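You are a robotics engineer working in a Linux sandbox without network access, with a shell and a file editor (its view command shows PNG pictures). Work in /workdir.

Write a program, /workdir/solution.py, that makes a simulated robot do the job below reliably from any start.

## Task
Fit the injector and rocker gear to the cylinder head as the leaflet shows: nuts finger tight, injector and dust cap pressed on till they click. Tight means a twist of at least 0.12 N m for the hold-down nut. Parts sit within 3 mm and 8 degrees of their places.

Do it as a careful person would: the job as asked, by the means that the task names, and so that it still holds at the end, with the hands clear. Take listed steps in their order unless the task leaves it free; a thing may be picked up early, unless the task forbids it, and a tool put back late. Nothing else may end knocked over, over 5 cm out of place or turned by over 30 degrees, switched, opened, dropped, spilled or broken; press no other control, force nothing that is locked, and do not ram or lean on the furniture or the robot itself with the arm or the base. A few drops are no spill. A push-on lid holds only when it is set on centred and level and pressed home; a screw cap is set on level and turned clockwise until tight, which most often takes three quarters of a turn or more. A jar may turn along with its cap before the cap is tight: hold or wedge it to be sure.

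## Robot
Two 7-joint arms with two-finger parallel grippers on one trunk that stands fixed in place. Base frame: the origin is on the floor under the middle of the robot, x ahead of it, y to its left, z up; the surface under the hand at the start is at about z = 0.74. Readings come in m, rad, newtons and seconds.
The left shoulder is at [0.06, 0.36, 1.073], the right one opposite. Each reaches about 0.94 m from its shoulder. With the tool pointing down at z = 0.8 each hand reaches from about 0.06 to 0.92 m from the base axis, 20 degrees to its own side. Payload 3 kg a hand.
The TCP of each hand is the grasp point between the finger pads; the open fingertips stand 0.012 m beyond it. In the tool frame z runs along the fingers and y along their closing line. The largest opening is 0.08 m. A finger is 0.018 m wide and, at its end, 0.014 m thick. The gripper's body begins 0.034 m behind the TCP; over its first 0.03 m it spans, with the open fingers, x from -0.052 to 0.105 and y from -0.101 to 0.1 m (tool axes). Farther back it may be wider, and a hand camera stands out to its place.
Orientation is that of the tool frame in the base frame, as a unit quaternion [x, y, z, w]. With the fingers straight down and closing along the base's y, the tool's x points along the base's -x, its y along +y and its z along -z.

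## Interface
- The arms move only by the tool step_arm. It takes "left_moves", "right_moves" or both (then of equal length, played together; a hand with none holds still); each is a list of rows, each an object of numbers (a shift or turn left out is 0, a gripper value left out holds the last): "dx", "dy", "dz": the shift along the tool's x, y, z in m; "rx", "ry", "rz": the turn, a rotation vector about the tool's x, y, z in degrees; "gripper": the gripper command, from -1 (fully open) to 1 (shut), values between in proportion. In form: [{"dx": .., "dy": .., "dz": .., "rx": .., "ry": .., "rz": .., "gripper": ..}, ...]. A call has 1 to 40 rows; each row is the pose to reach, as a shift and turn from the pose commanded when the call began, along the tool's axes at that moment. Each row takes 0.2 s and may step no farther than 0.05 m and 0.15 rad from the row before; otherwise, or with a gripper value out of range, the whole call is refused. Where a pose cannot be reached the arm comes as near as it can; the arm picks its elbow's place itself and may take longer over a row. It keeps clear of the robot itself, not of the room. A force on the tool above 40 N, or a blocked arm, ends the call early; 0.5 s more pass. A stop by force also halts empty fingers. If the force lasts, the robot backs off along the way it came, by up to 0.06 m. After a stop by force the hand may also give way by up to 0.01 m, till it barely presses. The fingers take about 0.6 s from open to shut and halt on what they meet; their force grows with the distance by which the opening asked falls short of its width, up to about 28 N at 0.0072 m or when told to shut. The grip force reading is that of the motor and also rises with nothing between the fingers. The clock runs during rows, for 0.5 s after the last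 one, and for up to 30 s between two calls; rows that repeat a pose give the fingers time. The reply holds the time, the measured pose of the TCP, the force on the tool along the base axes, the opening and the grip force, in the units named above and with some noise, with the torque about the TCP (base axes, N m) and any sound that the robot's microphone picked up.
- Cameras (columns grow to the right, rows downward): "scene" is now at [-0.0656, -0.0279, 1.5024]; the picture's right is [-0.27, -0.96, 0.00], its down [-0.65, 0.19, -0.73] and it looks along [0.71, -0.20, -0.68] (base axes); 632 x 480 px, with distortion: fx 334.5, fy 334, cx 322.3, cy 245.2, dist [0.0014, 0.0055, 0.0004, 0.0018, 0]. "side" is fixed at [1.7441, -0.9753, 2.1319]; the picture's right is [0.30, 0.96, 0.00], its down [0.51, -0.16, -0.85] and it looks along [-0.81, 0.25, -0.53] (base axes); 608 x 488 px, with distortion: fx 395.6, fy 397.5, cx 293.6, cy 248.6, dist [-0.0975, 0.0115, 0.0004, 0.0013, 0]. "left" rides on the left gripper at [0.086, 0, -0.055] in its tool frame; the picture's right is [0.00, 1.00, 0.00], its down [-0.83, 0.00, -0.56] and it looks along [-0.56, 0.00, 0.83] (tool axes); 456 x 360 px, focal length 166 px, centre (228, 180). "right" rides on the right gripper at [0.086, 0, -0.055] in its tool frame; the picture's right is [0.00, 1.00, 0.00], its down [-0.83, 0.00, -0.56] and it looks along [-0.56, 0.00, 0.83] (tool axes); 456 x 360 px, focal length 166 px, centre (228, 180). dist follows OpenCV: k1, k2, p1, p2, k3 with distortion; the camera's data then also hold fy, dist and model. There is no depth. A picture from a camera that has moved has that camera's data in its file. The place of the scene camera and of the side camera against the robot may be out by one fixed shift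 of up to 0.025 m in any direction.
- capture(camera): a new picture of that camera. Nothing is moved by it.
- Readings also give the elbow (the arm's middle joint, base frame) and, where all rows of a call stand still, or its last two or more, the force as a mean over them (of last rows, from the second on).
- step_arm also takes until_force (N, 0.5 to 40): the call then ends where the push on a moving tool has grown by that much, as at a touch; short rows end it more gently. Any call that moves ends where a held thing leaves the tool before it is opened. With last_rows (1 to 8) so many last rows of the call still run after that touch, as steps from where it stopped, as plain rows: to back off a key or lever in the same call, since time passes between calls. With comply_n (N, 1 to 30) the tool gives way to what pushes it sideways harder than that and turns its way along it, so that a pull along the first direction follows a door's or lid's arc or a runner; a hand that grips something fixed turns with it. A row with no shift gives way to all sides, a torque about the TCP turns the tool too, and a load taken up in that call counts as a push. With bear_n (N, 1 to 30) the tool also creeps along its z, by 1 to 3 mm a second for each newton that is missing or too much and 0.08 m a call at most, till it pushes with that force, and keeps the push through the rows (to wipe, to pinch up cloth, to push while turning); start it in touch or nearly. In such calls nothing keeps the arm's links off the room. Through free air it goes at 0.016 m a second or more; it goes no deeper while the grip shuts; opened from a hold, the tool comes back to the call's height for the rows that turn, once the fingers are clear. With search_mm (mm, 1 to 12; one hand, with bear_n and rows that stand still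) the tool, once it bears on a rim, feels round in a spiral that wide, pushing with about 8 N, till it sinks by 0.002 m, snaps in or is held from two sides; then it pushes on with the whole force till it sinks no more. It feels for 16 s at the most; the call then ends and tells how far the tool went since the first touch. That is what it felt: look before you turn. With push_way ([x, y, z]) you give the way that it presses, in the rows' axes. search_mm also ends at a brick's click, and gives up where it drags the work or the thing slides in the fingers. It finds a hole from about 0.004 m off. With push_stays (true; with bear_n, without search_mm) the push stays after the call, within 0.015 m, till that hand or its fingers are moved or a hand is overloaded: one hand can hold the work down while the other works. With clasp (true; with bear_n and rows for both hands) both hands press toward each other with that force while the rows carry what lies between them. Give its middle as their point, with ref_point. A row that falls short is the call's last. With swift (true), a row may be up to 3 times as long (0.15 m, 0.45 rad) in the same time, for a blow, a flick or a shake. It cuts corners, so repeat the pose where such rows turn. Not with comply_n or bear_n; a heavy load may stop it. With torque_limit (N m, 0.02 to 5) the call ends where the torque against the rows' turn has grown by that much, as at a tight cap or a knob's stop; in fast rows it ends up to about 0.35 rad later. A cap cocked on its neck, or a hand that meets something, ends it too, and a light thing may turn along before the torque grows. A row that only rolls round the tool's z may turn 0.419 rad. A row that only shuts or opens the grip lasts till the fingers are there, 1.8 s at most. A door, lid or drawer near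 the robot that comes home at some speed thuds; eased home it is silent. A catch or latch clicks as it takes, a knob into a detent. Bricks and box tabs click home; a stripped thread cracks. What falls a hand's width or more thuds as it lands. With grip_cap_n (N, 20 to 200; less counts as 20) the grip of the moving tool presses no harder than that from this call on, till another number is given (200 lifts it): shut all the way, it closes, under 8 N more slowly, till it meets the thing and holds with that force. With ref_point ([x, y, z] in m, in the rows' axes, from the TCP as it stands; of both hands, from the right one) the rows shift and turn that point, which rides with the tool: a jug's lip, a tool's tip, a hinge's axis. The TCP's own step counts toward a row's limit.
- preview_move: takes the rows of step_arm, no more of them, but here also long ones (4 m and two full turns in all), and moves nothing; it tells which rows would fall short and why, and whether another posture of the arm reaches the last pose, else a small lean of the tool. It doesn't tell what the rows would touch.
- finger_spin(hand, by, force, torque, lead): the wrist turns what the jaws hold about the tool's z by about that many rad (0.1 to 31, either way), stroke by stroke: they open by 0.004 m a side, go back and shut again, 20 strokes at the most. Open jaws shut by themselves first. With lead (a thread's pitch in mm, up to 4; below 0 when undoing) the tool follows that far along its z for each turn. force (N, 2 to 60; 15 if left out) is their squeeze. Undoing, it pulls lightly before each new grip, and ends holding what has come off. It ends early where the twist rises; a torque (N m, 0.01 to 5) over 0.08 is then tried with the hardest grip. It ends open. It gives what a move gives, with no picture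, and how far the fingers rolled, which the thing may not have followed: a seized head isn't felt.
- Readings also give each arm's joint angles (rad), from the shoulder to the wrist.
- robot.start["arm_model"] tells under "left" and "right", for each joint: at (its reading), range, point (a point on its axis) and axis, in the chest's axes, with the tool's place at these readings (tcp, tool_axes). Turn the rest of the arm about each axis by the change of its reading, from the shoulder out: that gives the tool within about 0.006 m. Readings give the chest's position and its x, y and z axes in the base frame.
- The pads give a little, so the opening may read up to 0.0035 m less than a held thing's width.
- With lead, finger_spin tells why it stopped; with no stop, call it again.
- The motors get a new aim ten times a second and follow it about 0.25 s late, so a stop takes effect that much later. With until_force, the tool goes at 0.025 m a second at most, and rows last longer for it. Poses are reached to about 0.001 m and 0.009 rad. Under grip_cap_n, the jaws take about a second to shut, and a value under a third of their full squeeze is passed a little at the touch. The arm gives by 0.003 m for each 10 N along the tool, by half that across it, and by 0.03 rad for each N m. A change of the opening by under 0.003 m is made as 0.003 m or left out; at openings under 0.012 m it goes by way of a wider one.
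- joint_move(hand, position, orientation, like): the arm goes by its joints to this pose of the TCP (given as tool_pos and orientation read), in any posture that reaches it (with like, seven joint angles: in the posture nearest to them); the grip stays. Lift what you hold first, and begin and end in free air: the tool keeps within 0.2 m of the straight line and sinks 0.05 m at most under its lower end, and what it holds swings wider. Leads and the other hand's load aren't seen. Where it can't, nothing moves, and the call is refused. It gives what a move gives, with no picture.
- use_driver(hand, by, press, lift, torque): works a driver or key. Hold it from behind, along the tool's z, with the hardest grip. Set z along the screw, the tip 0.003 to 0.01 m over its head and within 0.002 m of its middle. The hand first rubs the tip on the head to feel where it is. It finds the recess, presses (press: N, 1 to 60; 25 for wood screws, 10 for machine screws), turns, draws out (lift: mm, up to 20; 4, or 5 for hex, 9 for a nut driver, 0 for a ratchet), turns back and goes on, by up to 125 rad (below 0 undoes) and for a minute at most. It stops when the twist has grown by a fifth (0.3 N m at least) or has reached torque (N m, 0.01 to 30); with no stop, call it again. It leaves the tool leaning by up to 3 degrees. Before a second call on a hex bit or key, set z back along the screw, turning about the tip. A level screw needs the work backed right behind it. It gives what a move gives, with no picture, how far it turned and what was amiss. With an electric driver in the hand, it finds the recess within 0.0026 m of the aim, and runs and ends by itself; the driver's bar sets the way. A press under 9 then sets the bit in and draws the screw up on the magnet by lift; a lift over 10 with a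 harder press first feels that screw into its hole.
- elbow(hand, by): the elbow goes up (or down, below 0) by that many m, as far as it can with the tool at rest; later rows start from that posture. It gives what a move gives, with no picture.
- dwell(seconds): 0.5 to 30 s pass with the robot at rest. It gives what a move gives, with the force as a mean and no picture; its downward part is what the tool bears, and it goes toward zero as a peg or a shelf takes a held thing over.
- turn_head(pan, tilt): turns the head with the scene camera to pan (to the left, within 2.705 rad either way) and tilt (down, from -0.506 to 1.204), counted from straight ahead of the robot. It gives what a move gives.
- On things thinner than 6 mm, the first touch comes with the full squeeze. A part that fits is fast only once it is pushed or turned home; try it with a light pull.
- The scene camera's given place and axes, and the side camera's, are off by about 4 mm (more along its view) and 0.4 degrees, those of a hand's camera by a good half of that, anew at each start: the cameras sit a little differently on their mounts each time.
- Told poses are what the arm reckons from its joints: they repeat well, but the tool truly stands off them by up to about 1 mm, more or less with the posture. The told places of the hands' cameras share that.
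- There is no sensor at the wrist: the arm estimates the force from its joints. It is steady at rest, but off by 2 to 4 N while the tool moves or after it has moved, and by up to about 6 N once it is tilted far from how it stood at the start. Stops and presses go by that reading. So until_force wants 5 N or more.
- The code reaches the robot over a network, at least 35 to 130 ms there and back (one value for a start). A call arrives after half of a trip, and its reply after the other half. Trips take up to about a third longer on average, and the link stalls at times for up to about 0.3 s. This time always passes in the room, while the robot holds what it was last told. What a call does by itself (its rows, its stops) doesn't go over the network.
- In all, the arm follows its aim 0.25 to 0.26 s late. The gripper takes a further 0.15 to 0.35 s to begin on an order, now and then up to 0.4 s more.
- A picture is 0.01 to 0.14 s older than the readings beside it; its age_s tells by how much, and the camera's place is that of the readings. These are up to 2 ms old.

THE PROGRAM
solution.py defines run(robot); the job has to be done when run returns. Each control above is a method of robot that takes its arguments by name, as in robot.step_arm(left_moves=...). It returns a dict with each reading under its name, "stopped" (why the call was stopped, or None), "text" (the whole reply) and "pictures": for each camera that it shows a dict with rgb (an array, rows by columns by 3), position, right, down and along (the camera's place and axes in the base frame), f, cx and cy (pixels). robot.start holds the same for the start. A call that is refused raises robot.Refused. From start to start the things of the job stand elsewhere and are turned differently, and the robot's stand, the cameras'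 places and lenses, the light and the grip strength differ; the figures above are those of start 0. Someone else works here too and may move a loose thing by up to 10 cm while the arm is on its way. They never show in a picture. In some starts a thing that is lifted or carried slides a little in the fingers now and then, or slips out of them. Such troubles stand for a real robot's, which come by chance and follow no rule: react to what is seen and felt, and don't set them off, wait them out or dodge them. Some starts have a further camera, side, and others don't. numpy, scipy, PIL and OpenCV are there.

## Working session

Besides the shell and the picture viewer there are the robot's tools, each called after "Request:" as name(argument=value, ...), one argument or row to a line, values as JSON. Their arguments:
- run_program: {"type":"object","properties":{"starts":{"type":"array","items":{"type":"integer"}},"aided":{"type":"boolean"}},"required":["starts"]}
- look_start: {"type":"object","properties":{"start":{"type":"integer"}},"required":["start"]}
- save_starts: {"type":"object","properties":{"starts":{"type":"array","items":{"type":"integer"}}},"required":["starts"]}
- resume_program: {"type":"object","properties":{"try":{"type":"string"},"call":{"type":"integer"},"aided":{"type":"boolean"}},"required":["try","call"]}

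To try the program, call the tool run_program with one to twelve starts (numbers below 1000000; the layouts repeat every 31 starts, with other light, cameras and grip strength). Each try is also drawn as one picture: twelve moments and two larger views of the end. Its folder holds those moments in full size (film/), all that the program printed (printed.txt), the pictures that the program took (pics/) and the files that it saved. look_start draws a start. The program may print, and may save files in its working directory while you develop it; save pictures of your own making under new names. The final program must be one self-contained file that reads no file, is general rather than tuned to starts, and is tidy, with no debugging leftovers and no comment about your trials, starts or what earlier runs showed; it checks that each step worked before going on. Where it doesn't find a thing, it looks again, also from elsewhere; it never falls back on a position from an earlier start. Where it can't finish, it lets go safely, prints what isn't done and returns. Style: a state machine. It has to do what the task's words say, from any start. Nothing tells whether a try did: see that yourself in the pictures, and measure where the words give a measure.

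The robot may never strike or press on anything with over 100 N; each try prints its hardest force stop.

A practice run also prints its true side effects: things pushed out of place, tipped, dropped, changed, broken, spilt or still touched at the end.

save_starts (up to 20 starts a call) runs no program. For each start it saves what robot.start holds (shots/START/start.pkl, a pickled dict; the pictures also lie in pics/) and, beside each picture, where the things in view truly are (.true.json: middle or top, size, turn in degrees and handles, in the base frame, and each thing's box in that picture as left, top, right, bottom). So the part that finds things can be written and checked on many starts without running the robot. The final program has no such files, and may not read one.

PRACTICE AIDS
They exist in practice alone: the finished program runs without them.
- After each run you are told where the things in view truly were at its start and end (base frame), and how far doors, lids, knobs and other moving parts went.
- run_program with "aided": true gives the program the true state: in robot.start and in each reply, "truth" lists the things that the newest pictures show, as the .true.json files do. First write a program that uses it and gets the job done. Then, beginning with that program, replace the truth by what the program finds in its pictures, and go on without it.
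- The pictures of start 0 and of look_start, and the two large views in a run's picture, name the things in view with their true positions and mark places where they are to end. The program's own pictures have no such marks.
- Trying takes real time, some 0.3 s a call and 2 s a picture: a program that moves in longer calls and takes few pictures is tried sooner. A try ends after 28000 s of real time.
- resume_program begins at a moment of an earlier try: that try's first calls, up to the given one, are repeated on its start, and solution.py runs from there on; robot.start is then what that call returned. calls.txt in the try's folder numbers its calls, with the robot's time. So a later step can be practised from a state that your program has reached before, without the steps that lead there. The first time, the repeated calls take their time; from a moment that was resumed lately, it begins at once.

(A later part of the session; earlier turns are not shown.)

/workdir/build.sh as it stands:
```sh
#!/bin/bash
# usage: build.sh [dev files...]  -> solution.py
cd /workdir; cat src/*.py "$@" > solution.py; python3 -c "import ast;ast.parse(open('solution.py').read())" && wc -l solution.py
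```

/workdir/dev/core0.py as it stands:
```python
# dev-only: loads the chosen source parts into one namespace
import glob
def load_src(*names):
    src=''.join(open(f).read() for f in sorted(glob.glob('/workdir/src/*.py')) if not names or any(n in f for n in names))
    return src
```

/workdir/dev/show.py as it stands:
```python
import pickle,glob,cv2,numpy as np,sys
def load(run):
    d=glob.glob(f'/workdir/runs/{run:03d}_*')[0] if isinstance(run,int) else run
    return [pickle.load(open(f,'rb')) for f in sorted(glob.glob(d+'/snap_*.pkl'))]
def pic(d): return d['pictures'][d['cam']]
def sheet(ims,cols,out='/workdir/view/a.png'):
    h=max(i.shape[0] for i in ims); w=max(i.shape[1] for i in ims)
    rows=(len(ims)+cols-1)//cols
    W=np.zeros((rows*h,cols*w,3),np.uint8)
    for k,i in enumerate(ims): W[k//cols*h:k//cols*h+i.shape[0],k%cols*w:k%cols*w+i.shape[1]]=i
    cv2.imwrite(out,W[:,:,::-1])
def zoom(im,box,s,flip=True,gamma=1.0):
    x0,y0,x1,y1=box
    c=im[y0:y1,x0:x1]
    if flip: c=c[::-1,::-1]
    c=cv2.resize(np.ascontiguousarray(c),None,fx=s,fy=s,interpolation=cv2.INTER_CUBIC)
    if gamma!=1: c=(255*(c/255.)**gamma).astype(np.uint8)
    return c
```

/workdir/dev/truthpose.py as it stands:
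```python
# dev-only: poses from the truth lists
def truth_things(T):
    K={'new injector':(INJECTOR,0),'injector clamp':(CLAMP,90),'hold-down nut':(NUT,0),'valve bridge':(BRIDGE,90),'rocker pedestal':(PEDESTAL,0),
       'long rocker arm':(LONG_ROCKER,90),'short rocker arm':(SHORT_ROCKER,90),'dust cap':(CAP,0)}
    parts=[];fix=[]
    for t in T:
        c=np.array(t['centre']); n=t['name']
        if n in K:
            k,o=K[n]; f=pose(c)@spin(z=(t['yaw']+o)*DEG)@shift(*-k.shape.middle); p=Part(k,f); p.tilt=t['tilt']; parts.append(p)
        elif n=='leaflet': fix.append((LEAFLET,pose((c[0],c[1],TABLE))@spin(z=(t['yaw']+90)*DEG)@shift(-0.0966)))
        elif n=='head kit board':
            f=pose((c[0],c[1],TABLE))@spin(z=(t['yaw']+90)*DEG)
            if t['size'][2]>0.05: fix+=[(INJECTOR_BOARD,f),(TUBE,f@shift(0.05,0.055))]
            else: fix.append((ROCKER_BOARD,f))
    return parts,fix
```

```bash
cd /workdir && cat src/50_plan.py src/55_bench.py
```

```text
# ---------------------------------------------------------------- free space and grips

NO_LOAD = np.zeros((0, 3))


class Relief:
    """The height of everything on the table, millimetre by millimetre."""

    CORNER = np.array([0.0, -1.05])
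    CELLS = (1300, 1900)

    def __init__(self, bodies, floor=TABLE):
        heights = np.full(self.CELLS, floor, np.float32)
        for shape, frame in bodies:
            for solid in shape.solids:
                self.stamp(heights, solid.moved(frame))
        self.grown = {0: heights}

    def cells(self, points):
        return np.clip(np.round((points[:, :2] - self.CORNER) / MM).astype(int), 0, np.subtract(self.CELLS, 1))

    def stamp(self, heights, solid):
        cells = self.cells(solid.corners)
        low, high = cells.min(0), cells.max(0) + 1
        covered = np.zeros(high - low, np.uint8)
        cv2.fillConvexPoly(covered, cv2.convexHull((cells - low)[:, ::-1].astype(np.int32)), 1)
        inside = np.argwhere(covered) + low
        index = tuple(inside.T)
        heights[index] = np.maximum(heights[index], solid.top(inside * MM + self.CORNER))

    def heights(self, points, margin=0):
        """The height of the highest thing within margin millimetres beside each point."""
        if margin not in self.grown:
            form = cv2.MORPH_ELLIPSE if margin < 7 else cv2.MORPH_RECT
            self.grown[margin] = cv2.dilate(self.grown[0], cv2.getStructuringElement(form, (2 * margin + 1,) * 2))
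        return self.grown[margin][tuple(self.cells(points).T)]

    def headroom(self, points, margin):
        return (points[:, 2] - self.heights(points, margin)).min()

    def crowding(self, arm, tool, opening):
        """Nought where the hand has ample room, more where it is tight, infinite where it collides."""
        fingers, body = carry(tool, finger_skin(round(opening / MM))), carry(tool, BODY_SKIN)
        if (self.headroom(fingers, 1) < 1 * MM or self.headroom(body, 4) < 2.5 * MM
                or self.headroom(arm.forearm(tool), 15) < 10 * MM):
            return np.inf
        return (1.0 * (self.headroom(fingers, 3) < 1 * MM) + 0.3 * (self.headroom(fingers, 6) < 1 * MM)
                + 0.5 * (self.headroom(body, 10) < 6 * MM))

    def shortfall(self, arm, tool, opening, load):
        """How much higher the hand and its load must be to travel safely."""
        hand = carry(tool, np.vstack([finger_skin(round(opening / MM))[::3], BODY_SKIN, load]))
        return 12 * MM - self.headroom(np.vstack([hand, arm.forearm(tool)]), 15)


class Grip:
    """How a part sits in a hand. The fingertips reach by depth past the pinch; tool is in the part's frame."""

    def __init__(self, pinch, flip, pitch, depth):
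        self.width, self.pitch, self.depth = pinch.width, pitch, depth
        self.firm = pinch.firm and depth > 1 * MM
        self.contact = pinch.frame @ spin(z=flip) @ DOWN @ spin(y=pitch)
        self.tool = self.contact @ shift(z=depth - FINGERTIP)
        self.cost = pinch.cost + min(abs(pitch) / (25 * DEG), 1.5) + (4 * MM - depth) / (4 * MM)


@functools.lru_cache(maxsize=None)
def grips_for(kind):
    """The grips in which the fingers touch the part at the pinch alone."""
    pitches = (0, 4, 12, 24, 35, 45) + ((56, 66, 78, 90, 103, 135, 155) if kind.is_small else ())
    flips = (0, np.pi) if kind.period > np.pi else (0,)
    grips = [Grip(pinch, flip, pitch * DEG, depth * MM)
             for pinch, flip, depth in itertools.product(kind.pinches, flips, (4, 1.5, -1))
             for pitch in sorted({*pitches, *np.negative(pitches)})]
    return [grip for grip in grips if clears(kind, grip.tool, grip.width + 2 * MM, 0)]


def clears(kind, tool, opening, margin):
    hand = np.vstack([finger_skin(round(opening / MM)), BODY_SKIN[BODY_SKIN[:, 2] > -55 * MM]])
    return kind.shape.distance(carry(tool, hand)).min() > margin


class Approach:
    """How the open hand stands to a grip before it shuts; shutting then draws the part into that grip."""

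    def __init__(self, spare, roll, twist, aside):
        self.spare, self.roll, self.twist, self.aside = spare * MM, roll * DEG, twist * DEG, aside
        self.cost = (12 - spare) / 10 + abs(roll) / 6 + abs(twist) / 12 + 2.5 * abs(aside)

    def stance(self, kind, grip):
        """The tool's pose in the part's frame, and the opening."""
        needed = grip.width + self.spare + 14 * MM * abs(np.sin(self.roll))
        if kind.is_small:
            needed += 7 * MM * abs(np.sin(self.twist))
        else:
            needed = needed / np.cos(self.twist) + 20 * MM * abs(np.tan(self.twist))
        aside = self.aside * max(WIDEST - needed, 0) / 2
        contact = pose(grip.contact[:3, 3]) @ spin(z=self.twist) @ pose(turn=grip.contact[:3, :3]) @ spin(x=self.roll)
        return contact @ shift(0, aside, grip.depth - FINGERTIP), min(needed + 2 * abs(aside), WIDEST)


APPROACHES = [Approach(*values) for values in itertools.product(
    (12, 6), (0, 10, -10, 20, -20), (0, 14, -14, 28, -28, 45, -45, 58, -58), (0, 1, -1))]


class Plan:
    """One way to move a part: the arm, the open tool's pose in the part's frame, the grip and where it goes.

    The target is a seat in the head's frame, or else a stopover on the table."""

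    def __init__(self, part, arm, stance, opening, grip, cost, target, to_seat):
        self.part, self.arm, self.stance, self.opening, self.grip = part, arm, stance, opening, grip
        self.cost, self.target, self.to_seat = cost, target, to_seat

    @property
    def pick(self):
        return self.part.frame @ self.stance

    @property
    def hover(self):
        """Where the open hand waits, with its fingertips just over the part."""
        top = carry(self.part.frame, self.part.kind.shape.corners)[:, 2].max()
        tips = carry(self.pick, finger_skin(round(self.opening / MM)))[:, 2].min()
        return withdrawn(self.pick, top - tips + 14 * MM)


def backed_off(tool, distance):
    return tool @ shift(z=-distance)


def raised(tool, height):
    return shift(z=height) @ tool


def withdrawn(tool, distance):
    """The tool drawn back as steeply as what lies between its fingers allows."""
    return shift(*distance * unit(UP - tool[:3, 1] * tool[2, 1])) @ tool


class Planner:
    """Finds the easiest way to bring a part to its seat, or to a better place on the table first."""

    DETOUR, DEAREST = 5.0, 45.0

    def __init__(self, arms, part, step, relief):
        self.arms, self.part, self.kind, self.step, self.relief = arms, part, part.kind, step, relief
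        self.seating, self.ending = functools.cache(self.seating), functools.cache(self.ending)

    def best(self, limit):
        best = None
        options = [(grip.cost + approach.cost, grip, approach) for grip in grips_for(self.kind)
                   for approach in APPROACHES if abs(approach.twist) <= self.kind.period / 2]
        for cost, grip, approach in sorted(options, key=lambda option: option[0]):
            if cost >= limit:
                break
            for plan in self.plans(grip, approach, lambda: limit):
                best, limit = plan, plan.cost
        return best

    def plans(self, grip, approach, limit):
        stance, opening = approach.stance(self.kind, grip)
        for turned in self.kind.turns @ stance:
            pick = self.part.frame @ turned
            if pick[2, 2] > -0.6 or abs(pick[2, 1]) > 0.45:
                continue
            for arm in self.arms:
                end_cost, target, to_seat = self.ending(arm, grip, approach.cost < 2.4)
                cost = grip.cost + approach.cost + end_cost
                if cost < limit():
                    cost += arm.strain(pick) + arm.strain(withdrawn(pick, 0.05))
                if cost < limit():
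                    cost += self.relief.crowding(arm, pick, opening)
                if cost < limit() and self.relief.crowding(arm, withdrawn(pick, 0.03), opening) < np.inf \
                        and clears(self.kind, stance, opening, 1.5 * MM):
                    yield Plan(self.part, arm, turned, opening, grip, cost, target, to_seat)

    def ending(self, arm, grip, may_seat):
        """The cost of all that follows the grip, the part's next pose, and whether that is its seat."""
        cost, seat = self.seating(arm, grip) if may_seat else (np.inf, None)
        if cost < self.DETOUR:
            return cost, seat, True
        return min((cost, seat, True), (*self.setting_down(arm, grip), False), key=lambda option: option[0])

    def seating(self, arm, grip):
        """The cost of seating the part with this grip, and its turn on the seat in the head's frame."""
        step, best = self.step, (np.inf, None)
        if abs(grip.pitch) > (5 if step.finish else 25) * DEG or not grip.firm:
            return best
        for seat in step.seat @ self.kind.turns:
            tool = raised(arm.head @ seat @ grip.tool, 0 if step.finish else step.rest)
            cost = arm.strain(tool) + arm.strain(raised(tool, step.entry + 0.008)) + 3 * bool(step.finish and grip.pitch)
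            if cost < best[0]:
                cost += self.relief.crowding(arm, tool, grip.width + 5 * MM)
                best = min(best, (cost, seat), key=lambda option: option[0])
        return best

    def setting_down(self, arm, grip):
        """The cost and pose of a stopover. A small part let go at a tilt falls upright or onto its side."""
        best = (np.inf, None)
        for tilt, extra in ((0, 0), (20, 1), (32, 3), (90, 12), (108, 12)) if self.kind.is_small else ((0, 0),):
            if abs(abs(grip.pitch) - tilt * DEG) > 50 * DEG or (tilt and abs(grip.pitch) < 30 * DEG):
                continue
            tipped = spin(y=-np.sign(grip.pitch) * tilt * DEG)
            tipped = raised(tipped, -carry(tipped, self.kind.shape.corners)[:, 2].min())
            if carry(tipped @ grip.tool, BODY_SKIN)[:, 2].min() < 2 * MM:
                continue
            for onward, frame in self.stopovers:
                cost, tool = onward + extra + self.DETOUR, frame @ tipped @ grip.tool
                if cost < best[0]:
                    cost += 2 * arm.strain(tool)
                if cost < best[0]:
                    cost += self.relief.crowding(arm, raised(tool, 0.7 * MM), grip.width + 8 * MM)
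                    best = min(best, (cost, frame @ tipped), key=lambda option: option[0])
        return best

    def stopovers(self):
        """Poses on roomy spots of the table, each with the cost of going on to the seat from there."""
        head, radius = self.arms[0].head[:3, 3], round(self.kind.size.max() / MM / 2) + 22
        spots = np.array([head + (x, y, 0) for x in np.arange(-0.24, 0.13, 0.03) for y in np.arange(-0.48, 0.49, 0.04)])
        spots = spots[(self.relief.heights(spots, radius) < TABLE + MM) & (self.relief.heights(spots, 110) < TABLE + 0.06)]
        spots = sorted(spots, key=lambda spot: max(np.linalg.norm(spot - arm.shoulder) for arm in self.arms))
        onward = sorted(((grip.cost + self.seating(arm, grip)[0], arm, grip) for arm in self.arms
                         for grip in grips_for(self.kind)), key=lambda option: option[0])[:4]
        poses = []
        for (x, y, _), heading in itertools.product(spots[:12:3] + spots[12::8], np.arange(0, 360, 30) * DEG):
            frame = shift(x, y, TABLE) @ spin(z=heading) @ shift(*-self.kind.shape.middle[:2])
            poses.append((min(cost + 2 * arm.strain(frame @ turn @ grip.tool) for cost, arm, grip in onward
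                              for turn in self.kind.turns[::len(self.kind.turns) // 3 or 1]), frame))
        return sorted(poses, key=lambda option: option[0])[:60]


def route(arm, goal, relief, opening, load):
    """Poses from the tool to the goal that pass over all that stands between them."""
    line = [arm.tool] + arm.between(arm.tool, goal, 14 * MM, 0.042)
    heights = np.array([tool[2, 3] for tool in line])
    needed = heights + np.maximum([relief.shortfall(arm, tool, opening, load) for tool in line], 0)
    arch = np.minimum(np.maximum.accumulate(needed), np.maximum.accumulate(needed[::-1])[::-1])
    stops = sorted({*range(0, len(line), 3), len(line) - 1})
    return [raised(line[k], arch[max(k - 2, 0):k + 3].max() - heights[k]) for k in stops] + [goal]


def vantages(arm, point, radius, relief, bodies):
    """The cost of two tool poses from which the camera sees all about the point, close up and from two sides."""
    options = []
    for heading, lean, slant, spare in itertools.product(np.arange(0, 360, 30) * DEG, np.array([0, -20, -35, 20]) * DEG,
                                                         np.array([3, 18, 30, 42]) * DEG, (0, 0.035, 0.08, 0.14, 0.2)):
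        distance, attitude = 0.11 + radius + spare, spin(z=heading) @ spin(y=lean) @ DOWN
        if slant - radius / distance > -8 * DEG:
            ray = attitude[:3, :3] @ (-np.sin(slant), 0, np.cos(slant))
            tool = shift(*point - distance * ray) @ attitude @ shift(*-CAMERA_MOUNT[:3, 3])
            options.append((arm.strain(tool) + 20 * spare + 4 * max(0.7 + ray[2], 0), tool, ray))
    around = point + np.c_[circle(0.6 * radius, corners=5), np.zeros(5)]

    def first_free(candidates):
        for cost, tool, ray in sorted(candidates, key=lambda option: option[0]):
            if cost == np.inf:
                break
            eye = (tool @ CAMERA_MOUNT)[:3, 3]
            if relief.shortfall(arm, tool, WIDEST, NO_LOAD) <= 0 and not any(
                    shape.hides(carry(inverse(frame), eye), carry(inverse(frame), around), 0).sum() > 1
                    for shape, frame in bodies):
                return cost, tool, ray
        return np.inf, None, None

    cost, first, sight = first_free(options)
    if first is None:
        return np.inf, []
    more, second, _ = first_free([(cost + np.linalg.norm(turn_of(inverse(first) @ tool)) + 8 * (ray @ sight > 0.87), tool, ray)
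                                  for cost, tool, ray in options if ray @ sight < 0.96])
    return (cost + 20, [first]) if second is None else (cost + more, [first, second])


# ---------------------------------------------------------------- what is known of the table

FLAT = (5 * MM, 5 * MM, 0.7 * MM, 0.001, 0.001, 0.05)
HEADINGS = np.arange(-42, 43, 3) * DEG
TUBE_ON_BOARD = shift(50 * MM, 55 * MM)


class Bench:
    """The head, the fixtures, the loose parts, the parts that are fitted and the steps still to do."""

    def __init__(self):
        self.head, self.fixtures, self.parts, self.seated = None, {}, [], []
        self.steps = list(STEPS)

    def bodies(self, but=None, head=None):
        """All that stands on the table, as shapes with their poses."""
        if self.head is None:
            return []
        head = self.head if head is None else head
        return ([(HEAD, head), *self.fixtures.items()] + [(step.kind.shape, head @ seat) for step, seat in self.seated]
                + [(part.kind.shape, part.frame) for part in self.parts if part is not but])

    def missing(self):
        """The kinds of part of which too few have been found."""
        known, needed = [part.kind for part in self.parts], [step.kind for step in self.steps]
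        return {kind for kind in needed if needed.count(kind) > known.count(kind)}

    def airspace(self, but=None):
        """The relief for moving about, which allows for parts that have not been found yet."""
        unseen = [BOARD + min(kind.size[2], PEDESTAL.size[2]) for kind in self.missing()]
        return Relief(self.bodies(but), TABLE + max(unseen, default=0))

    def is_taken(self, point):
        """Whether a known part lies at the point."""
        return any(part.kind.shape.distance(carry(inverse(part.frame), [point]))[0] < 3 * MM for part in self.parts)

    def atlas(self, views, radius, near=0.3, floors=BOARDS):
        """An atlas of the table, without the known bodies but for those that things may lie on."""
        screens = [body for body in self.bodies() if body[0] not in floors]
        return Atlas(views, screens, ((near + 1.02) / 2, self.head[1, 3]), ((1.02 - near) / 2, 0.59), radius)

    def find_head(self, views):
        frames = Atlas(views, (), (0.68, -0.13), (0.2, 0.42), 0.16).outlines(HEAD, HEADINGS[::2], 3)
        fit = max((Fit(HEAD, frame, views, FLAT, (4, 3, 2, 1.5)) for frame in frames), key=lambda fit: fit.support)
        if fit.support < 0.15:
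            raise Setback("the cylinder head was not found")
        self.head = fit.frame

    def find_fixtures(self, views):
        """Finds the kit boards, the tube that holds the injector and the leaflet."""
        self.fixtures = {}
        for shape in (ROCKER_BOARD, INJECTOR_BOARD, LEAFLET):
            if shape is LEAFLET:
                frames = self.atlas(views, 0.26, 0.5, ()).paper_edges(np.ptp(shape.corners[:, 1]), HEADINGS, 6)
            else:
                frames = [frame for frame in self.atlas(views, 0.16).outlines(shape, HEADINGS, 3)
                          if all(gap(frame, other) > 0.15 for other in self.fixtures.values())]
            fits = [Fit(shape, frame, views, FLAT, (6, 4, 3, 2, 1.5), self.bodies()) for frame in frames]
            if not fits:
                raise Setback("the kit boards and the leaflet were not all found")
            self.fixtures[shape] = max(fits, key=lambda fit: fit.support).frame
        self.fixtures[TUBE] = self.fixtures[INJECTOR_BOARD] @ TUBE_ON_BOARD

    def leads(self, views, kinds):
        """The points where parts of these kinds may lie, the likeliest first."""
        if kinds[0].is_small:
            return self.atlas(views, 0.02).yellow_spots(8)
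        atlas, found = self.atlas(views, 0.085), []
        for kind in self.missing() & set(kinds):
            frames = atlas.outlines(kind.shape, np.arange(0, kind.period, 7.5 * DEG), 5, 0, FLOORS)
            found += [(rank, *carry(frame, kind.shape.middle)) for rank, frame in enumerate(frames)]
        return [np.array(point) for _, *point in sorted(found)]
```

```bash
cd /workdir && cat src/60_job.py; cat dev/wrap.py; cat dev/lg.sh
```

```text
# ---------------------------------------------------------------- the job

SURVEY_SPOTS = {"left": ((0.47, 0.36), (0.76, 0.36), (0.76, 0.12), (0.47, 0.12)),
                "right": ((0.47, -0.62), (0.76, -0.62), (0.76, -0.38), (0.47, -0.38), (0.47, -0.13), (0.76, -0.13))}
LEAST_SUPPORT = 0.32
MOST_SETBACKS = 6
THREAD_PITCH = 1.5 * MM


class Job:
    """A state machine: each state is a method that returns the next one, or raises a Setback."""

    def __init__(self, robot):
        self.link = Link(robot)
        self.arms = [Arm(self.link, name) for name in ("left", "right")]
        self.bench = Bench()
        self.views, self.surveys, self.setbacks = [], 0, 0
        self.plan = self.held = self.local = None

    def run(self):
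        state = self.survey
        while state:
            try:
                state = state()
            except Setback as setback:
                print(f"Setback: {setback}.")
                self.setbacks += 1
                state = self.recover if self.setbacks <= MOST_SETBACKS else self.give_up

    @property
    def step(self):
        return self.bench.steps[0]

    @property
    def arm(self):
        return self.plan.arm

    @property
    def part(self):
        return self.plan.part

    # Getting about

    def travel(self, arm, goal, opening=None):
        """Takes one arm to the goal, once the other is out of its way."""
        for other in self.arms:
            if other is not arm and not other.is_at(other.rest, 0.03):
                other.move(*route(other, other.rest, self.bench.airspace(), other.opening, NO_LOAD))
        if self.held is None:
            relief, load = self.bench.airspace(), NO_LOAD
        else:
            relief, load = self.bench.airspace(self.part), carry(self.held, self.part.kind.skin)
        arm.move(*route(arm, goal, relief, max(opening or 0, arm.opening), load), opening=opening)

    def look_from(self, arm, tool, opening=WIDEST):
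        """A view from that pose, or from the nearest one that is free and in reach."""
        relief, inward = self.bench.airspace(), unit((arm.shoulder - tool[:3, 3]) * (1, 1, 0))
        for _ in range(40):
            free = raised(tool, max(relief.shortfall(arm, tool, opening, NO_LOAD), 0))
            if arm.strain(free) < 5:
                self.travel(arm, free, opening)
                return arm.look()
            tool = shift(*0.01 * inward) @ tool
        raise Setback(f"the {arm.name} arm has no place to look from")

    # Finding things

    def survey(self):
        """Looks over the whole table, each time from other sides."""
        heading = (0, 40, -40)[self.surveys % 3] * DEG
        self.surveys += 1
        self.views = [self.look_from(arm, shift(x, y, TABLE + 0.31) @ spin(z=heading) @ DOWN)
                      for arm in self.arms for x, y in SURVEY_SPOTS[arm.name]]
        if any(arm.head is None for arm in self.arms):
            self.bench.find_head(self.views)
            self.bench.find_fixtures(self.views)
            return self.calibrate
        return self.find_parts

    def calibrate(self):
        """Learns from views of the head how each camera sits on its hand."""
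        centre = carry(self.bench.head, (0.01, 0, 0))
        for arm in self.arms[::-1]:
            bearing = np.arctan2(*(centre - arm.shoulder)[1::-1])
            for turn, lean, height in ((85, 0, 0.27), (0, 0, 0.26), (0, -25, 0.3), (-85, 0, 0.27), (-140, 0, 0.33)):
                tool = pose(centre + height * UP) @ spin(z=bearing + arm.side * turn * DEG) @ spin(y=lean * DEG) @ DOWN
                self.views.append(self.look_from(arm, tool @ shift(x=0.04 * bool(lean))))
            head, support = calibrated_head(self.bench.head, [view for view in self.views if view.mount is arm.mount])
            if support < LEAST_SUPPORT:
                raise Setback(f"the {arm.name} camera does not see the head clearly")
            arm.head = head
        self.bench.head = self.arms[1].head
        self.bench.find_fixtures(self.views)
        return self.find_parts

    def find_parts(self):
        """Follows up the leads in the survey, until each part that is needed has been seen close up."""
        bench = self.bench
        if INJECTOR in bench.missing():
            bench.parts.append(Part(INJECTOR, raised(bench.fixtures[TUBE], 12 * MM)))
        for kinds in LOOKALIKES:
            for point in bench.leads(self.views, kinds) if bench.missing() & set(kinds) else ():
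                if bench.missing() & set(kinds) and not bench.is_taken(point):
                    self.examine(point, kinds)
        if self.step.kind not in [part.kind for part in bench.parts]:
            raise Setback(f"no {self.step.kind.name} was found")
        return self.choose

    def examine(self, point, kinds):
        """Looks closely at a point, and notes the part that lies there."""
        bench, radius = self.bench, max(kind.size.max() for kind in kinds) / 2
        relief, bodies = bench.airspace(), nearby(bench.bodies(), point, 0.25)
        options = [(*vantages(arm, point, radius, relief, bodies), arm) for arm in self.arms]
        _, tools, arm = min(options, key=lambda option: option[0] + 2 * option[2].is_at(option[2].rest, 0.03))
        views = [self.look_from(arm, tool) for tool in tools]
        kind, fit = Scene(views, point, bodies).recognise(kinds) if views else (None, None)
        if kind in bench.missing() and fit.support > LEAST_SUPPORT:
            bench.parts.append(Part(kind, fit.frame))

    # Picking a part up

    def choose(self):
        """Chooses the part, the arm and the grip for the next step."""
        if not self.bench.steps:
            return self.finish
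        parts = [part for part in self.bench.parts if part.kind is self.step.kind]
        if not parts:
            return self.survey
        self.plan = None
        for part in parts:
            planner = Planner(self.arms, part, self.step, Relief(self.bench.bodies(part)))
            self.plan = planner.best(self.plan.cost if self.plan else Planner.DEAREST) or self.plan
        if not self.plan:
            self.bench.parts = [part for part in self.bench.parts if part not in parts]
            raise Setback(f"no {self.step.kind.name} can be gripped where it lies")
        return self.inspect

    def inspect(self):
        """Checks from just above it that the part lies as it did."""
        arm, part, plan = self.arm, self.part, self.plan
        views = [self.look_from(arm, plan.hover @ shift(-0.05, 0, -0.05), plan.opening)]
        self.travel(arm, plan.hover, plan.opening)
        views.append(arm.look())
        fit = Scene(views, part.middle, self.bench.bodies(part)).follow(part)
        if fit.support < LEAST_SUPPORT or gap(fit.frame, part.frame) > 8 * MM:
            self.bench.parts.remove(part)
            self.examine(part.middle, lookalikes(part.kind))
            raise Setback(f"the {part.kind.name} does not lie as it did")
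        part.frame = fit.frame
        if Relief(self.bench.bodies(part)).crowding(arm, raised(plan.pick, 0.7 * MM), plan.opening) == np.inf:
            raise Setback(f"the fingers have too little room at the {part.kind.name}")
        return self.pick

    def pick(self):
        arm, part, plan = self.arm, self.part, self.plan
        arm.settle(plan.hover)
        if not arm.feel(plan.pick, 12):
            raise Setback(f"the fingers met something on their way to the {part.kind.name}")
        arm.settle(plan.pick)
        self.held = inverse(arm.tool) @ plan.pick @ inverse(plan.grip.tool)
        arm.grip(0)
        self.check_grip()
        arm.move(pose(part.frame[:3, 2] * 0.1) @ arm.tool if part.kind is INJECTOR else raised(arm.tool, 0.03), step=0.015)
        self.see_held(arm.look())
        return self.align if plan.to_seat else self.set_down

    def is_holding(self):
        return self.held is not None and -3.5 * MM < self.arm.opening - self.plan.grip.width < 3 * MM

    def check_grip(self):
        if not self.is_holding():
            raise Setback(f"the {self.part.kind.name} is not in the fingers")

    def see_held(self, view):
        """Measures how the part sits in the fingers."""
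        self.check_grip()
        kind = self.part.kind
        spread = (1 * MM, 1 * MM, 0.3 * MM, 0.005, 0.02 if kind.is_small else 0.05, 0.02)
        fit = Fit(kind.shape, view.tool @ self.held, [view], spread, (4, 3, 2, 1.5),
                  pivot=view.tool @ shift(z=FINGERTIP - self.plan.grip.depth))
        self.held = inverse(view.tool) @ fit.frame

    def set_down(self):
        """Puts the part on a roomy spot of the table, from where it can be gripped better."""
        arm, part, goal = self.arm, self.part, self.plan.target @ inverse(self.held)
        self.travel(arm, raised(goal, 15 * MM))
        self.check_grip()
        arm.feel(raised(goal, 0.5 * MM))
        part.frame = arm.tool @ self.held
        self.let_go(8 * MM)
        self.bench.parts.remove(part)
        self.examine(part.middle, lookalikes(part.kind))
        return self.choose

    def let_go(self, spare):
        """Opens the fingers and draws them up and off the part."""
        arm = self.arm
        top = carry(arm.tool @ self.held, self.part.kind.shape.corners)[:, 2].max()
        self.held = None
        arm.grip(self.plan.grip.width + spare)
        arm.move(withdrawn(arm.tool, top - arm.tool[2, 3] + 0.035), step=0.015)

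    # Fitting a part

    def tool_at(self, height):
        """The tool's pose that holds the part at that height above its seat."""
        return raised(self.local @ self.plan.target, height) @ inverse(self.held)

    def height(self):
        return (self.arm.tool @ self.held)[2, 3] - (self.local @ self.plan.target)[2, 3]

    def see_head(self, view, part_frame):
        """Measures where the head stands, as the arm sees it from here."""
        head, step = self.arm.head, self.step
        others = self.bench.bodies(self.part, self.local)[1:] + [(step.kind.shape, part_frame)]
        self.local = Fit(HEAD, head, [view], (1.5 * MM, 1.5 * MM, 0.7 * MM, 0.001, 0.001, 0.003), (3, 2, 1.5, 1.5),
                         others, pivot=pose(carry(head, step.seat[:3, 3] + step.entry * UP))).frame

    def align(self):
        """Brings the part just over its seat, and corrects by what the camera sees of both."""
        arm, step = self.arm, self.step
        self.local = arm.head
        self.travel(arm, self.tool_at(step.entry + 8 * MM))
        for _ in range(4):
            view = arm.look()
            self.see_held(view)
            self.see_head(view, view.tool @ self.held)
            goal = self.tool_at(step.entry + 4 * MM)
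            aligned = arm.is_at(goal, 1.2 * MM)
            arm.settle(goal)
            if aligned:
                break
        return self.insert

    def insert(self):
        """Lowers the part onto its counterpart, feeling for the hole where it catches."""
        arm, step = self.arm, self.step
        self.link.snaps = 0
        for attempt in range(3):
            if attempt:
                arm.bear(10, 3, search_mm=3)
            arm.feel(raised(arm.tool, min(step.rest - self.height() - 2 * MM * (bool(step.finish) or not step.rest), 0)))
            self.check_grip()
            if self.height() < step.rest + 2.5 * MM:
                return {"press": self.press, "tighten": self.tighten, None: self.release}[step.finish]
        raise Setback(f"the {step.name} does not go on")

    def press(self):
        for _ in range(2):
            self.arm.bear(30, 15)
            if self.link.snaps:
                return self.release
        raise Setback(f"the {self.step.name} did not click")

    def tighten(self):
        """Runs the nut down a few turns at a time, until the twist is there."""
        arm, start, height, rolled = self.arm, self.arm.tool, self.height(), 0.0
        for _ in range(8):
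            reply = self.link.call("finger_spin", hand=arm.name, by=12, force=15, torque=0.2, lead=THREAD_PITCH / MM)
            rolled += reply.get("fingers rolled", 0)
            if reply["stopped"]:
                return self.release
            arm.settle(raised(start, -min(rolled / (2 * np.pi) * THREAD_PITCH, height)))
        return self.release

    def release(self):
        self.let_go(6 * MM)
        return self.check

    def check(self):
        """Looks whether the part sits in its place."""
        step, view = self.step, self.arm.look()
        self.see_head(view, self.local @ self.plan.target)
        seat = self.local @ self.plan.target
        fit = Fit(step.kind.shape, seat, [view], (0.5 * MM, 0.5 * MM, 3 * MM, 0.02, 0.02, 0.3), (4, 3, 2, 1.5),
                  self.bench.bodies(self.part, self.local), pivot=seat)
        self.bench.parts.remove(self.part)
        self.bench.seated.append((self.bench.steps.pop(0), self.plan.target))
        self.setbacks = 0
        return self.choose

    # Ending, well or otherwise

    def recover(self):
        """Gets clear, and goes on from what is then in the hand."""
        if self.held is not None and not self.is_holding():
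            self.held = None
            self.bench.parts.remove(self.part)
        if self.held is not None:
            arm = self.arm
            load = carry(self.held, self.part.kind.skin)
            arm.move(raised(arm.tool, max(self.bench.airspace(self.part).shortfall(arm, arm.tool, arm.opening, load), 0)), step=0.01)
            return self.align if self.plan.to_seat else self.set_down
        return self.choose if all(arm.head is not None for arm in self.arms) else self.survey

    def finish(self):
        for arm in self.arms:
            self.travel(arm, arm.rest)

    def give_up(self):
        print("Not done:", ", ".join(step.name for step in self.bench.steps))


def run(robot):
    Job(robot).run()


# ======================= dev wrapper (not part of the final program)
import pickle, time, sys, os, traceback
np.set_printoptions(precision=1, suppress=True, linewidth=200)
LOG = open('log.txt', 'w'); ALL = open('all.txt', 'w'); NCALL = [0]; NPIC = [0]; JOB = [None]; TRUTH = []; STATE = ['']; FITS = []
def log(*a):
    print(*a, file=LOG, flush=True); print(*a, file=ALL, flush=True)
def p6(f): return f"{np.round(f[:3,3]*1000,1)}{np.round(turn_of(f)/DEG,1)}"
_call = Link.call
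def call(self, control, **kw):
    try: r = _call(self, control, **kw)
    except Setback as e:
        log('  REFUSED', control, e); raise
    NCALL[0] += 1
    if control == 'capture':
        d = dict(self.readings); d['cam'] = kw['camera']; d['tag'] = STATE[0]; d.pop('arm_model', None)
        d['pictures'] = {kw['camera']: r['pictures'][kw['camera']]}
        d['step'] = JOB[0].step.name if JOB[0].bench.steps else ''
        pickle.dump(d, open(f'snap_{NPIC[0]:03d}.pkl', 'wb')); NPIC[0] += 1
        TRUTH[:] = r.get('truth', [])
        return r
    lines = [l for l in r['text'].split('\n') if not l.startswith(('time', 'left', 'right', 'chest', 'head pan', 'truth', 'stops so far'))]
    if control == 'dwell':
        if lines: log('  dwell', lines)
        return r
    h = kw.get('hand') or ('left' if 'left_moves' in kw else 'right')
    opt = {k: v for k, v in kw.items() if not k.endswith('_moves') and k not in ('hand', 'push_way', 'lead', 'force')}
    rows = kw.get(h + '_moves', []); last = rows[-1] if rows else {}
    txt = ' | '.join(lines).replace("the force on the tool changed by as much as was asked; the commanded pose now lies on the row's line, as far along as the tool got", 'touch')
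    if opt or r['stopped'] or lines or len(rows) == 1 and 'gripper' in rows[0]:
        extra = f'h={JOB[0].height()*1000:.1f}' if JOB[0].held is not None and STATE[0] in ('insert', 'press', 'tighten', 'release') else ''
        log(f"  #{NCALL[0]} t={r['time']:.0f} {control[:6]} {h[0]} n={len(rows)} {opt or ''} pos={np.array(r[h+'_tool_pos'])*1000} F={r[h+'_wrist_force']} w={r[h+'_width']*1000:.1f} {extra} {txt[:400]}")
    else:
        print(f"    #{NCALL[0]} t={r['time']:.1f} {h[0]} n={len(rows)} last={[round(last.get(k,0)*(1000 if k[0]=='d' else 1),1) for k in ('dx','dy','dz','rx','ry','rz','gripper')]} pos={np.array(r[h+'_tool_pos'])*1000} F={r[h+'_wrist_force']} w={r[h+'_width']*1000:.1f} q={r[h+'_joint angles']}", file=ALL, flush=True)
    return r
Link.call = call
_look = Arm.look
def look(self):
    v = _look(self); v.number = NPIC[0] - 1; return v
Arm.look = look
TNAME = {'injector': 'new injector', 'clamp': 'injector clamp', 'nut': 'hold-down nut', 'bridge': 'valve bridge', 'pedestal': 'rocker pedestal', 'long rocker': 'long rocker arm', 'short rocker': 'short rocker arm', 'dust cap': 'dust cap'}
def vs_truth(kind, frame):
    c = carry(frame, kind.shape.middle); T = [t for t in TRUTH if t['name'] == TNAME[kind.name]]
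    if not T: return ''
    t = min(T, key=lambda t: np.linalg.norm(c - t['centre']))
    return f"err {(c - t['centre'])*1000} true tilt {t['tilt']} yaw {t['yaw']}"
def report(tag, kind, fit):
    nums = [getattr(v, 'number', -1) for v in fit.views]
    log(f"  {tag} {kind.name if kind else 'head'} v{nums[:4]} sup {fit.support:.2f} moved {p6(fit.motion)} at {fit.frame[:3,3]*1000} lean {lean_of(fit.frame)/DEG:.0f} {vs_truth(kind, fit.frame) if kind else ''}")
    FITS.append((kind.name if kind else 'head', nums, fit.frame, [(v.tool.copy(), v.mount.copy()) for v in fit.views]))
_fit = Fit.__init__
def fit_init(self, shape, frame, views, *a, **k):
    _fit(self, shape, frame, views, *a, **k)
    caller = sys._getframe(1).f_code.co_name
    if caller in ('see_held', 'see_head', 'see_seated', 'check'): report(caller, next((s.kind for s in STEPS if s.kind.shape is shape), None), self)
Fit.__init__ = fit_init
_rec, _fol = Scene.recognise, Scene.follow
def rec(self, kinds):
    kind, fit = _rec(self, kinds)
    if kind: report('recognise', kind, fit)
    else: log('  recognise nothing at', self.point * 1000)
    return kind, fit
def fol(self, part):
    fit = _fol(self, part); report(f'follow d={gap(fit.frame, part.frame)*1000:.1f}', part.kind, fit); return fit
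Scene.recognise, Scene.follow = rec, fol
def traced(name, f):
    def g(self, *a):
        STATE[0] = name; JOB[0] = self; pl = self.plan
        log(f"== {name} [{self.step.name if self.bench.steps else ''}] #{NCALL[0]} t={self.link.readings['time']:.0f} cpu={time.process_time():.0f} pic {NPIC[0]}" + (f" plan {pl.arm.name} cost {pl.cost:.1f} pitch {pl.grip.pitch/DEG:.0f} x {pl.grip.contact[0,3]*1000:.0f} depth {pl.grip.depth*1000} open {pl.opening*1000:.0f} seat {pl.to_seat} lean {lean_of(pl.pick@DOWN)/DEG:.0f}" if name == 'inspect' else '') + (f" held {p6(self.held)}" if name in ('insert',) else ''))
        try: return f(self, *a)
        except Exception as e:
            log('  EXC', repr(e) if isinstance(e, Setback) else traceback.format_exc()); raise
        finally:
            pickle.dump(FITS, open('fits.pkl', 'wb'))
            pickle.dump(dict(head=[a.head for a in self.arms], mount=[a.mount for a in self.arms], off=[a.camera_offsets for a in self.arms],
                fixtures=[(k, self.bench.fixtures[s]) for k, s in dict(LEAFLET=LEAFLET, TUBE=TUBE, A=INJECTOR_BOARD, B=ROCKER_BOARD).items() if s in self.bench.fixtures],
                parts=[(p.kind.name, p.frame) for p in self.bench.parts], seated=[(s.name, f) for s, f in self.bench.seated]), open(f'state_{NCALL[0]:04d}.pkl', 'wb'))
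    return g
for n in 'survey calibrate find_parts choose inspect pick set_down align insert press tighten release check recover finish give_up fetch straighten'.split():
    if hasattr(Job, n): setattr(Job, n, traced(n, getattr(Job, n)))
#!/bin/bash
# lg.sh run from-pattern lines
grep -v -e "see_head" -e "dwell" /workdir/runs/$1/log.txt | sed 's/stops so far: [0-9]*, the hardest at [0-9]* N\( | \)\?//; s/; the commanded pose is now the measured one//; s/(the readings are from after the stop)//' | grep -v -E "^  #[0-9]+ t=[0-9]+ step_a [lr] n=([2-9]|[12][0-9])  pos.* w=[0-9.]+ *$" | grep -A${3:-30} -m1 -- "$2" | cut -c1-${4:-200}
```

```bash
cd /workdir; ls dev; ls runs | tail -30; cat dev/t_plan.py dev/hand_map.py
```

```text
aid1.py
closeups.py
collect.py
core0.py
data.py
hand_map.py
head0.pkl
layouts.pkl
lg.sh
lib.py
loc_big0.pkl
loc_big16.pkl
loc_nut.pkl
loc_small0.pkl
loc_small1.pkl
m_all.py
m_head.py
m_head2.py
m_parts.py
measure.py
mk_layouts.py
ortho.py
probe.py
recal.py
show.py
small.pkl
small.py
t_atlas.py
t_det.py
t_det2.py
t_fg.py
t_fit.py
t_fix.py
t_leaf.py
t_loc.py
t_loc3.py
t_map.py
t_nut0.py
t_nut1.py
t_nut2.py
t_nut3.py
t_plan.py
t_why.py
t_yel.py
tri.py
truth_all.py
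truthpose.py
wrap.py
011_start5
011_start6
011_start7
011_start9
012_start11
012_start14
012_start15
012_start16
012_start17
012_start18
012_start19
012_start20
012_start21
012_start8
013_start22
013_start23
013_start24
013_start25
013_start26
013_start27
013_start28
013_start29
013_start30
014_start0
014_start3
014_start5
014_start7
015_start5
016_start5
017_start7
exec(open('/workdir/dev/data.py').read())
L=pickle.load(open('/workdir/dev/layouts.pkl','rb')); K={s.kind.name:s.kind for s in STEPS}; SH=dict(LEAFLET=LEAFLET,TUBE=TUBE,A=INJECTOR_BOARD,B=ROCKER_BOARD)
class R: pass
def desc(pl,pick_only=False):
    g=pl.grip; rel=min((inverse(t@g.tool)@pl.stance for t in pl.part.kind.turns),key=lambda f:np.linalg.norm(turn_of(f)))
    return f"{pl.arm.name[0]}{pl.cost:.0f}"+(f"p{g.pitch/DEG:.0f}" if g.pitch else '')+(f"x{g.contact[0,3]*1000:.0f}" if g.contact[0,3] not in (0,-0.035) else '')+(f"d{g.depth*1000:.0f}" if g.depth<0.003 else '')+('~%.0f'%(np.linalg.norm(turn_of(rel))/DEG) if np.linalg.norm(turn_of(rel))>0.01 else '')+('O' if pl.opening>0.079 else '')
for s in map(int,sys.argv[1:]):
    r=R(); r.start=pickle.load(open(f'/workdir/shots/{s}/start.pkl','rb')); link=Link(r); arms=[Arm(link,n) for n in('left','right')]
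    head,fx,P=L[s]; fix=[(SH[n],f) for n,f in fx]; parts=[Part(K[n],f) for n,f in P]
    for a in arms:a.head=head
    seated=[];out=[];t=time.time()
    for st in STEPS:
        txt=''
        for hop in range(4):
            opts=[]
            for p in parts:
                if p.kind is st.kind:
                    rel=Relief([(HEAD,head)]+fix+seated+[(q.kind.shape,q.frame) for q in parts if q is not p])
                    pl=Planner(arms,p,st,rel).best(limit=min([o[0].cost for o in opts]+[45]))
                    if pl: opts.append((pl,p))
            if not opts:
                c=[p for p in parts if p.kind is st.kind][0]; txt+=f'--{st.name}{(c.middle-head[:3,3])[:2]}'; parts.remove(c); break
            pl,p=min(opts,key=lambda o:o[0].cost); txt+=desc(pl)
            if pl.to_seat: parts.remove(p); break
            p.frame=pl.target; txt+='>'
            if lean_of(p.frame)>0.1:
                tl=lean_of(p.frame)/DEG; txt+=f'({tl:.0f})'; sg=-np.sign(pl.grip.pitch); up=p.frame@spin(y=-sg*tl*DEG)
                p.frame=up@spin(y=sg*(0 if tl<50 else 103 if p.kind is NUT else 90)*DEG); p.frame=raised(p.frame,TABLE-carry(p.frame,p.kind.shape.corners)[:,2].min())
        else: txt+='LOOP'; parts.remove(p)
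        out.append(txt); seated.append((st.kind.shape,head@st.seat))
    print(s,' '.join(out),f'({time.time()-t:.0f}s)',flush=True)
# usage: hand_map.py run snap : draws relief + hand skin from a snapshot
exec(open('/workdir/dev/data.py').read())
K={s.kind.name:s.kind for s in STEPS}; SH=dict(LEAFLET=LEAFLET,TUBE=TUBE,A=INJECTOR_BOARD,B=ROCKER_BOARD); ST={s.name:s for s in STEPS}
def state(run,call):
    f=[f for f in sorted(glob.glob(f'/workdir/runs/{run}/state_*.pkl')) if int(f[-8:-4])<=call][-1]; S=pickle.load(open(f,'rb'))
    b=Bench(); b.head=S['head'][1]; b.fixtures={SH[k]:f for k,f in S['fixtures']}; b.parts=[Part(K[k],f) for k,f in S['parts']]; b.seated=[(ST[n],f) for n,f in S['seated']]; b.steps=list(STEPS[len(b.seated):])
    class R: pass
    r=R(); r.start=pickle.load(open(f'/workdir/shots/{int(run.split("start")[1])%31}/start.pkl','rb')); link=Link(r); arms=[Arm(link,n) for n in('left','right')]
    for a,h,m,o in zip(arms,S['head'],S['mount'],S['off']): a.head=h; a.mount[:]=m; a.camera_offsets=o
    return b,arms
def view_of(run,k,arms):
    d=pickle.load(open(f'/workdir/runs/{run}/snap_{k:03d}.pkl','rb')); a=arms[d['cam']=='right']
    v=View(pic(d),d[d['cam']+'_width'],a.mount); v.tool[:3,3]-=np.median(a.camera_offsets,axis=0); v.number=k; v.d=d; return v
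def topmap(b,pts,c,half=200,size=400):
    rel=Relief(b.bodies()); H=rel.grown[0]; c=rel.cells(np.array([c]))[0]
    im=H[c[0]-half:c[0]+half,c[1]-half:c[1]+half][::-1,::-1]; im=cv2.applyColorMap(np.clip(np.sqrt((im-TABLE+1e-6)/0.27)*255,0,255).astype(np.uint8),cv2.COLORMAP_TURBO)[:,:,::-1].copy()
    for q in rel.cells(pts): im[np.clip(half-1-(q[0]-c[0]),0,2*half-1),np.clip(half-1-(q[1]-c[1]),0,2*half-1)]=255
    return cv2.resize(im,(size,size),interpolation=cv2.INTER_AREA)
def fk(model,q,chest=np.array([0,0,1.0729])):
    T=np.eye(4); P=[];A=[]
    for a0,p,ax,qi in zip(model['at'],model['point'],model['axis'],q):
        p=np.array(p);ax=np.array(ax); P.append(carry(T,p)+chest); A.append(T[:3,:3]@ax)
        T=T@pose(p,ax*(qi-a0))@pose(-p)
    return np.array(P),np.array(A),shift(*chest)@T@pose(model['tcp'],np.array(model['tool_axes']).T)
```

View /workdir/start0/pics/000_scene.png

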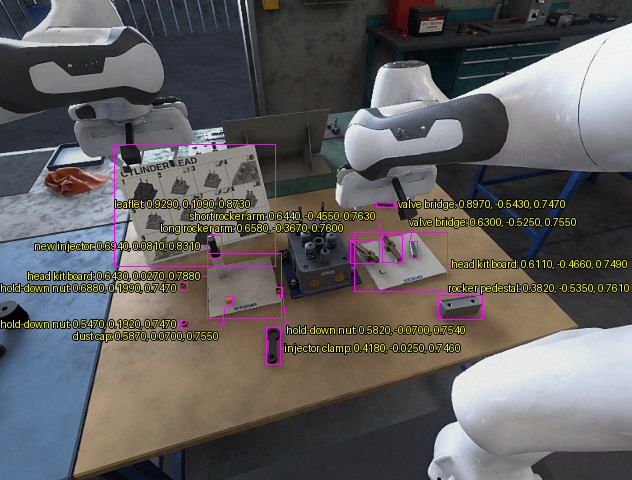

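```bash
cd /workdir && ./build.sh && cat dev/data.py | head -40 && (timeout 550 python3 dev/t_plan.py 1 2 6 10 14 > /tmp/a.txt 2>&1 & timeout 550 python3 dev/t_plan.py 17 18 22 26 > /tmp/b.txt 2>&1; wait; cat /tmp/a.txt /tmp/b.txt)
```

```text
1644 solution.py
import sys,time,glob,os; sys.path.insert(0,'/workdir/dev')
from core0 import load_src
exec(load_src()); exec(open('/workdir/dev/truthpose.py').read())
from show import *
np.set_printoptions(precision=2,suppress=True,linewidth=190)
def p6(f): return f"{np.round(f[:3,3]*1000,1)}{np.round(turn_of(f)/DEG,1)}"
class Data:
    def __init__(s,d):
        s.dir=d; s.start=int(d.split('start')[-1]); s.snaps=load(d); t=pickle.load(open(d+'/truth.pkl','rb'))
        s.T=t['T']; s.head=dict(zip(('left','right'),t['head'])); s.mount=dict(zip(('left','right'),t['mount'])); s.off=dict(zip(('left','right'),t['off']))
        s.parts,s.fix=truth_things(s.T)
    def views(s,tag,hand=None):
        out=[]
        for k,d in enumerate(s.snaps):
            if d['tag'] in ([tag] if isinstance(tag,str) else tag) and hand in (None,d['cam']):
                v=View(pic(d),d[d['cam']+'_width'],s.mount[d['cam']]); v.tool[:3,3]-=s.off[d['cam']]; v.number=k; v.hand=d['cam']; v.truth=d.get('truth'); out.append(v)
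        return out
def datasets(*starts):
    L=sorted((os.path.dirname(f) for f in glob.glob('/workdir/runs/*/truth.pkl')),key=lambda d:int(d.split('start')[-1]))
    for d in L:
        if not starts or int(d.split('start')[-1]) in starts: yield Data(d)
def overlay(view,items,size=300,pad=12,box=None,gamma=0.75,others=()):
    E=[Edges(view,sh,f,2,others) for sh,f in items]; E=[e for e in E if e.count]
    if box is None:
        at=np.vstack([e.at for e in E]) if E else np.array([[0,0],[456,360.]])
        lo=np.maximum(at.min(0)-pad,0).astype(int); hi=np.minimum(at.max(0)+pad,[456,360]).astype(int)
    else: lo,hi=np.array(box[:2]),np.array(box[2:])
    s=size/max(hi-lo)
    im=cv2.resize(view.rgb[lo[1]:hi[1],lo[0]:hi[0]],None,fx=s,fy=s,interpolation=cv2.INTER_CUBIC)
    im=(255*(np.clip(im,0,255)/255)**gamma).astype(np.uint8)
    for e in E:
      for p,o in zip(e.at,e.outline):
        q=(p-lo+0.5)*s-0.5; cv2.circle(im,(int(q[0]*16),int(q[1]*16)),9,(255,0,0) if o else (0,255,0),-1,cv2.LINE_AA,4)
    return np.ascontiguousarray(im[::-1,::-1])
def label(im,t): cv2.putText(im,str(t),(2,12),0,0.42,(0,0,0),3); cv2.putText(im,str(t),(2,12),0,0.42,(255,255,255),1); return im
1 l1 r1 l1 r2p-12x-10 r3p-12x-10d2 r1p-4 r5 r1 r4 --right rocker nut[0.18 0.11] l1 (47s)
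2 l1 r1 l1 r2p-4x-10 --right bridge[ 0.22 -0.11] r1p-4 r1p-4 r2p-4x25 l7p-4 l10p12d2>r0 l1 (56s)
6 l1 r1 l1 r2p-12x-10 r9p-24x-10d2~28 r1 r1d2 r0 l2 --right rocker nut[0.15 0.03] --dust cap[0.2  0.03] (51s)
10 l0 l1 l1 r2x-20d2 r3p4x10 l2 --long rocker[ 0.12 -0.12] r2p4 l0 l9p12d2~14>r0 l0 (15s)
14 r0 r2 r0 r2p-12x-10 r14p-24d2O>r1p4x10 r1 r2 r6p-12~28 r0 --right rocker nut[0.21 0.06] l23p-103d-1>(108)r12p66>(20)r0 (63s)
17 r0 r2p-4d2 r0 r2x-20d2 r2x20d2 r5p4x18~10 r0 r5~28 r4d2~10 r26p-103~28>(108)r21p-103>(108)r21p-103>(108)r21p-103>(108)LOOP r1 (31s)
18 r10p-24>r0 r3 l2 r2p-12x-10 r4p4x20 r5p-12x18d2 r14p12x-75>r2p-12 r2p4 r10p-4d2~14 l14p24d-1>r2 r0 (29s)
22 l0 l2p-4d2 l1 r2p-12x-10 r3p-4x-10 r1 r0 r1 l7p-12d2>r0 --right rocker nut[0.17 0.01] l1 (24s)
26 l0 l3~14 r1 r2p-12x-10 r13p-24x-20d-1>r2p4x10 r1 r0 r0 l7d2~28 l9p12d2~14>r0 --dust cap[0.14 0.09] (34s)
```

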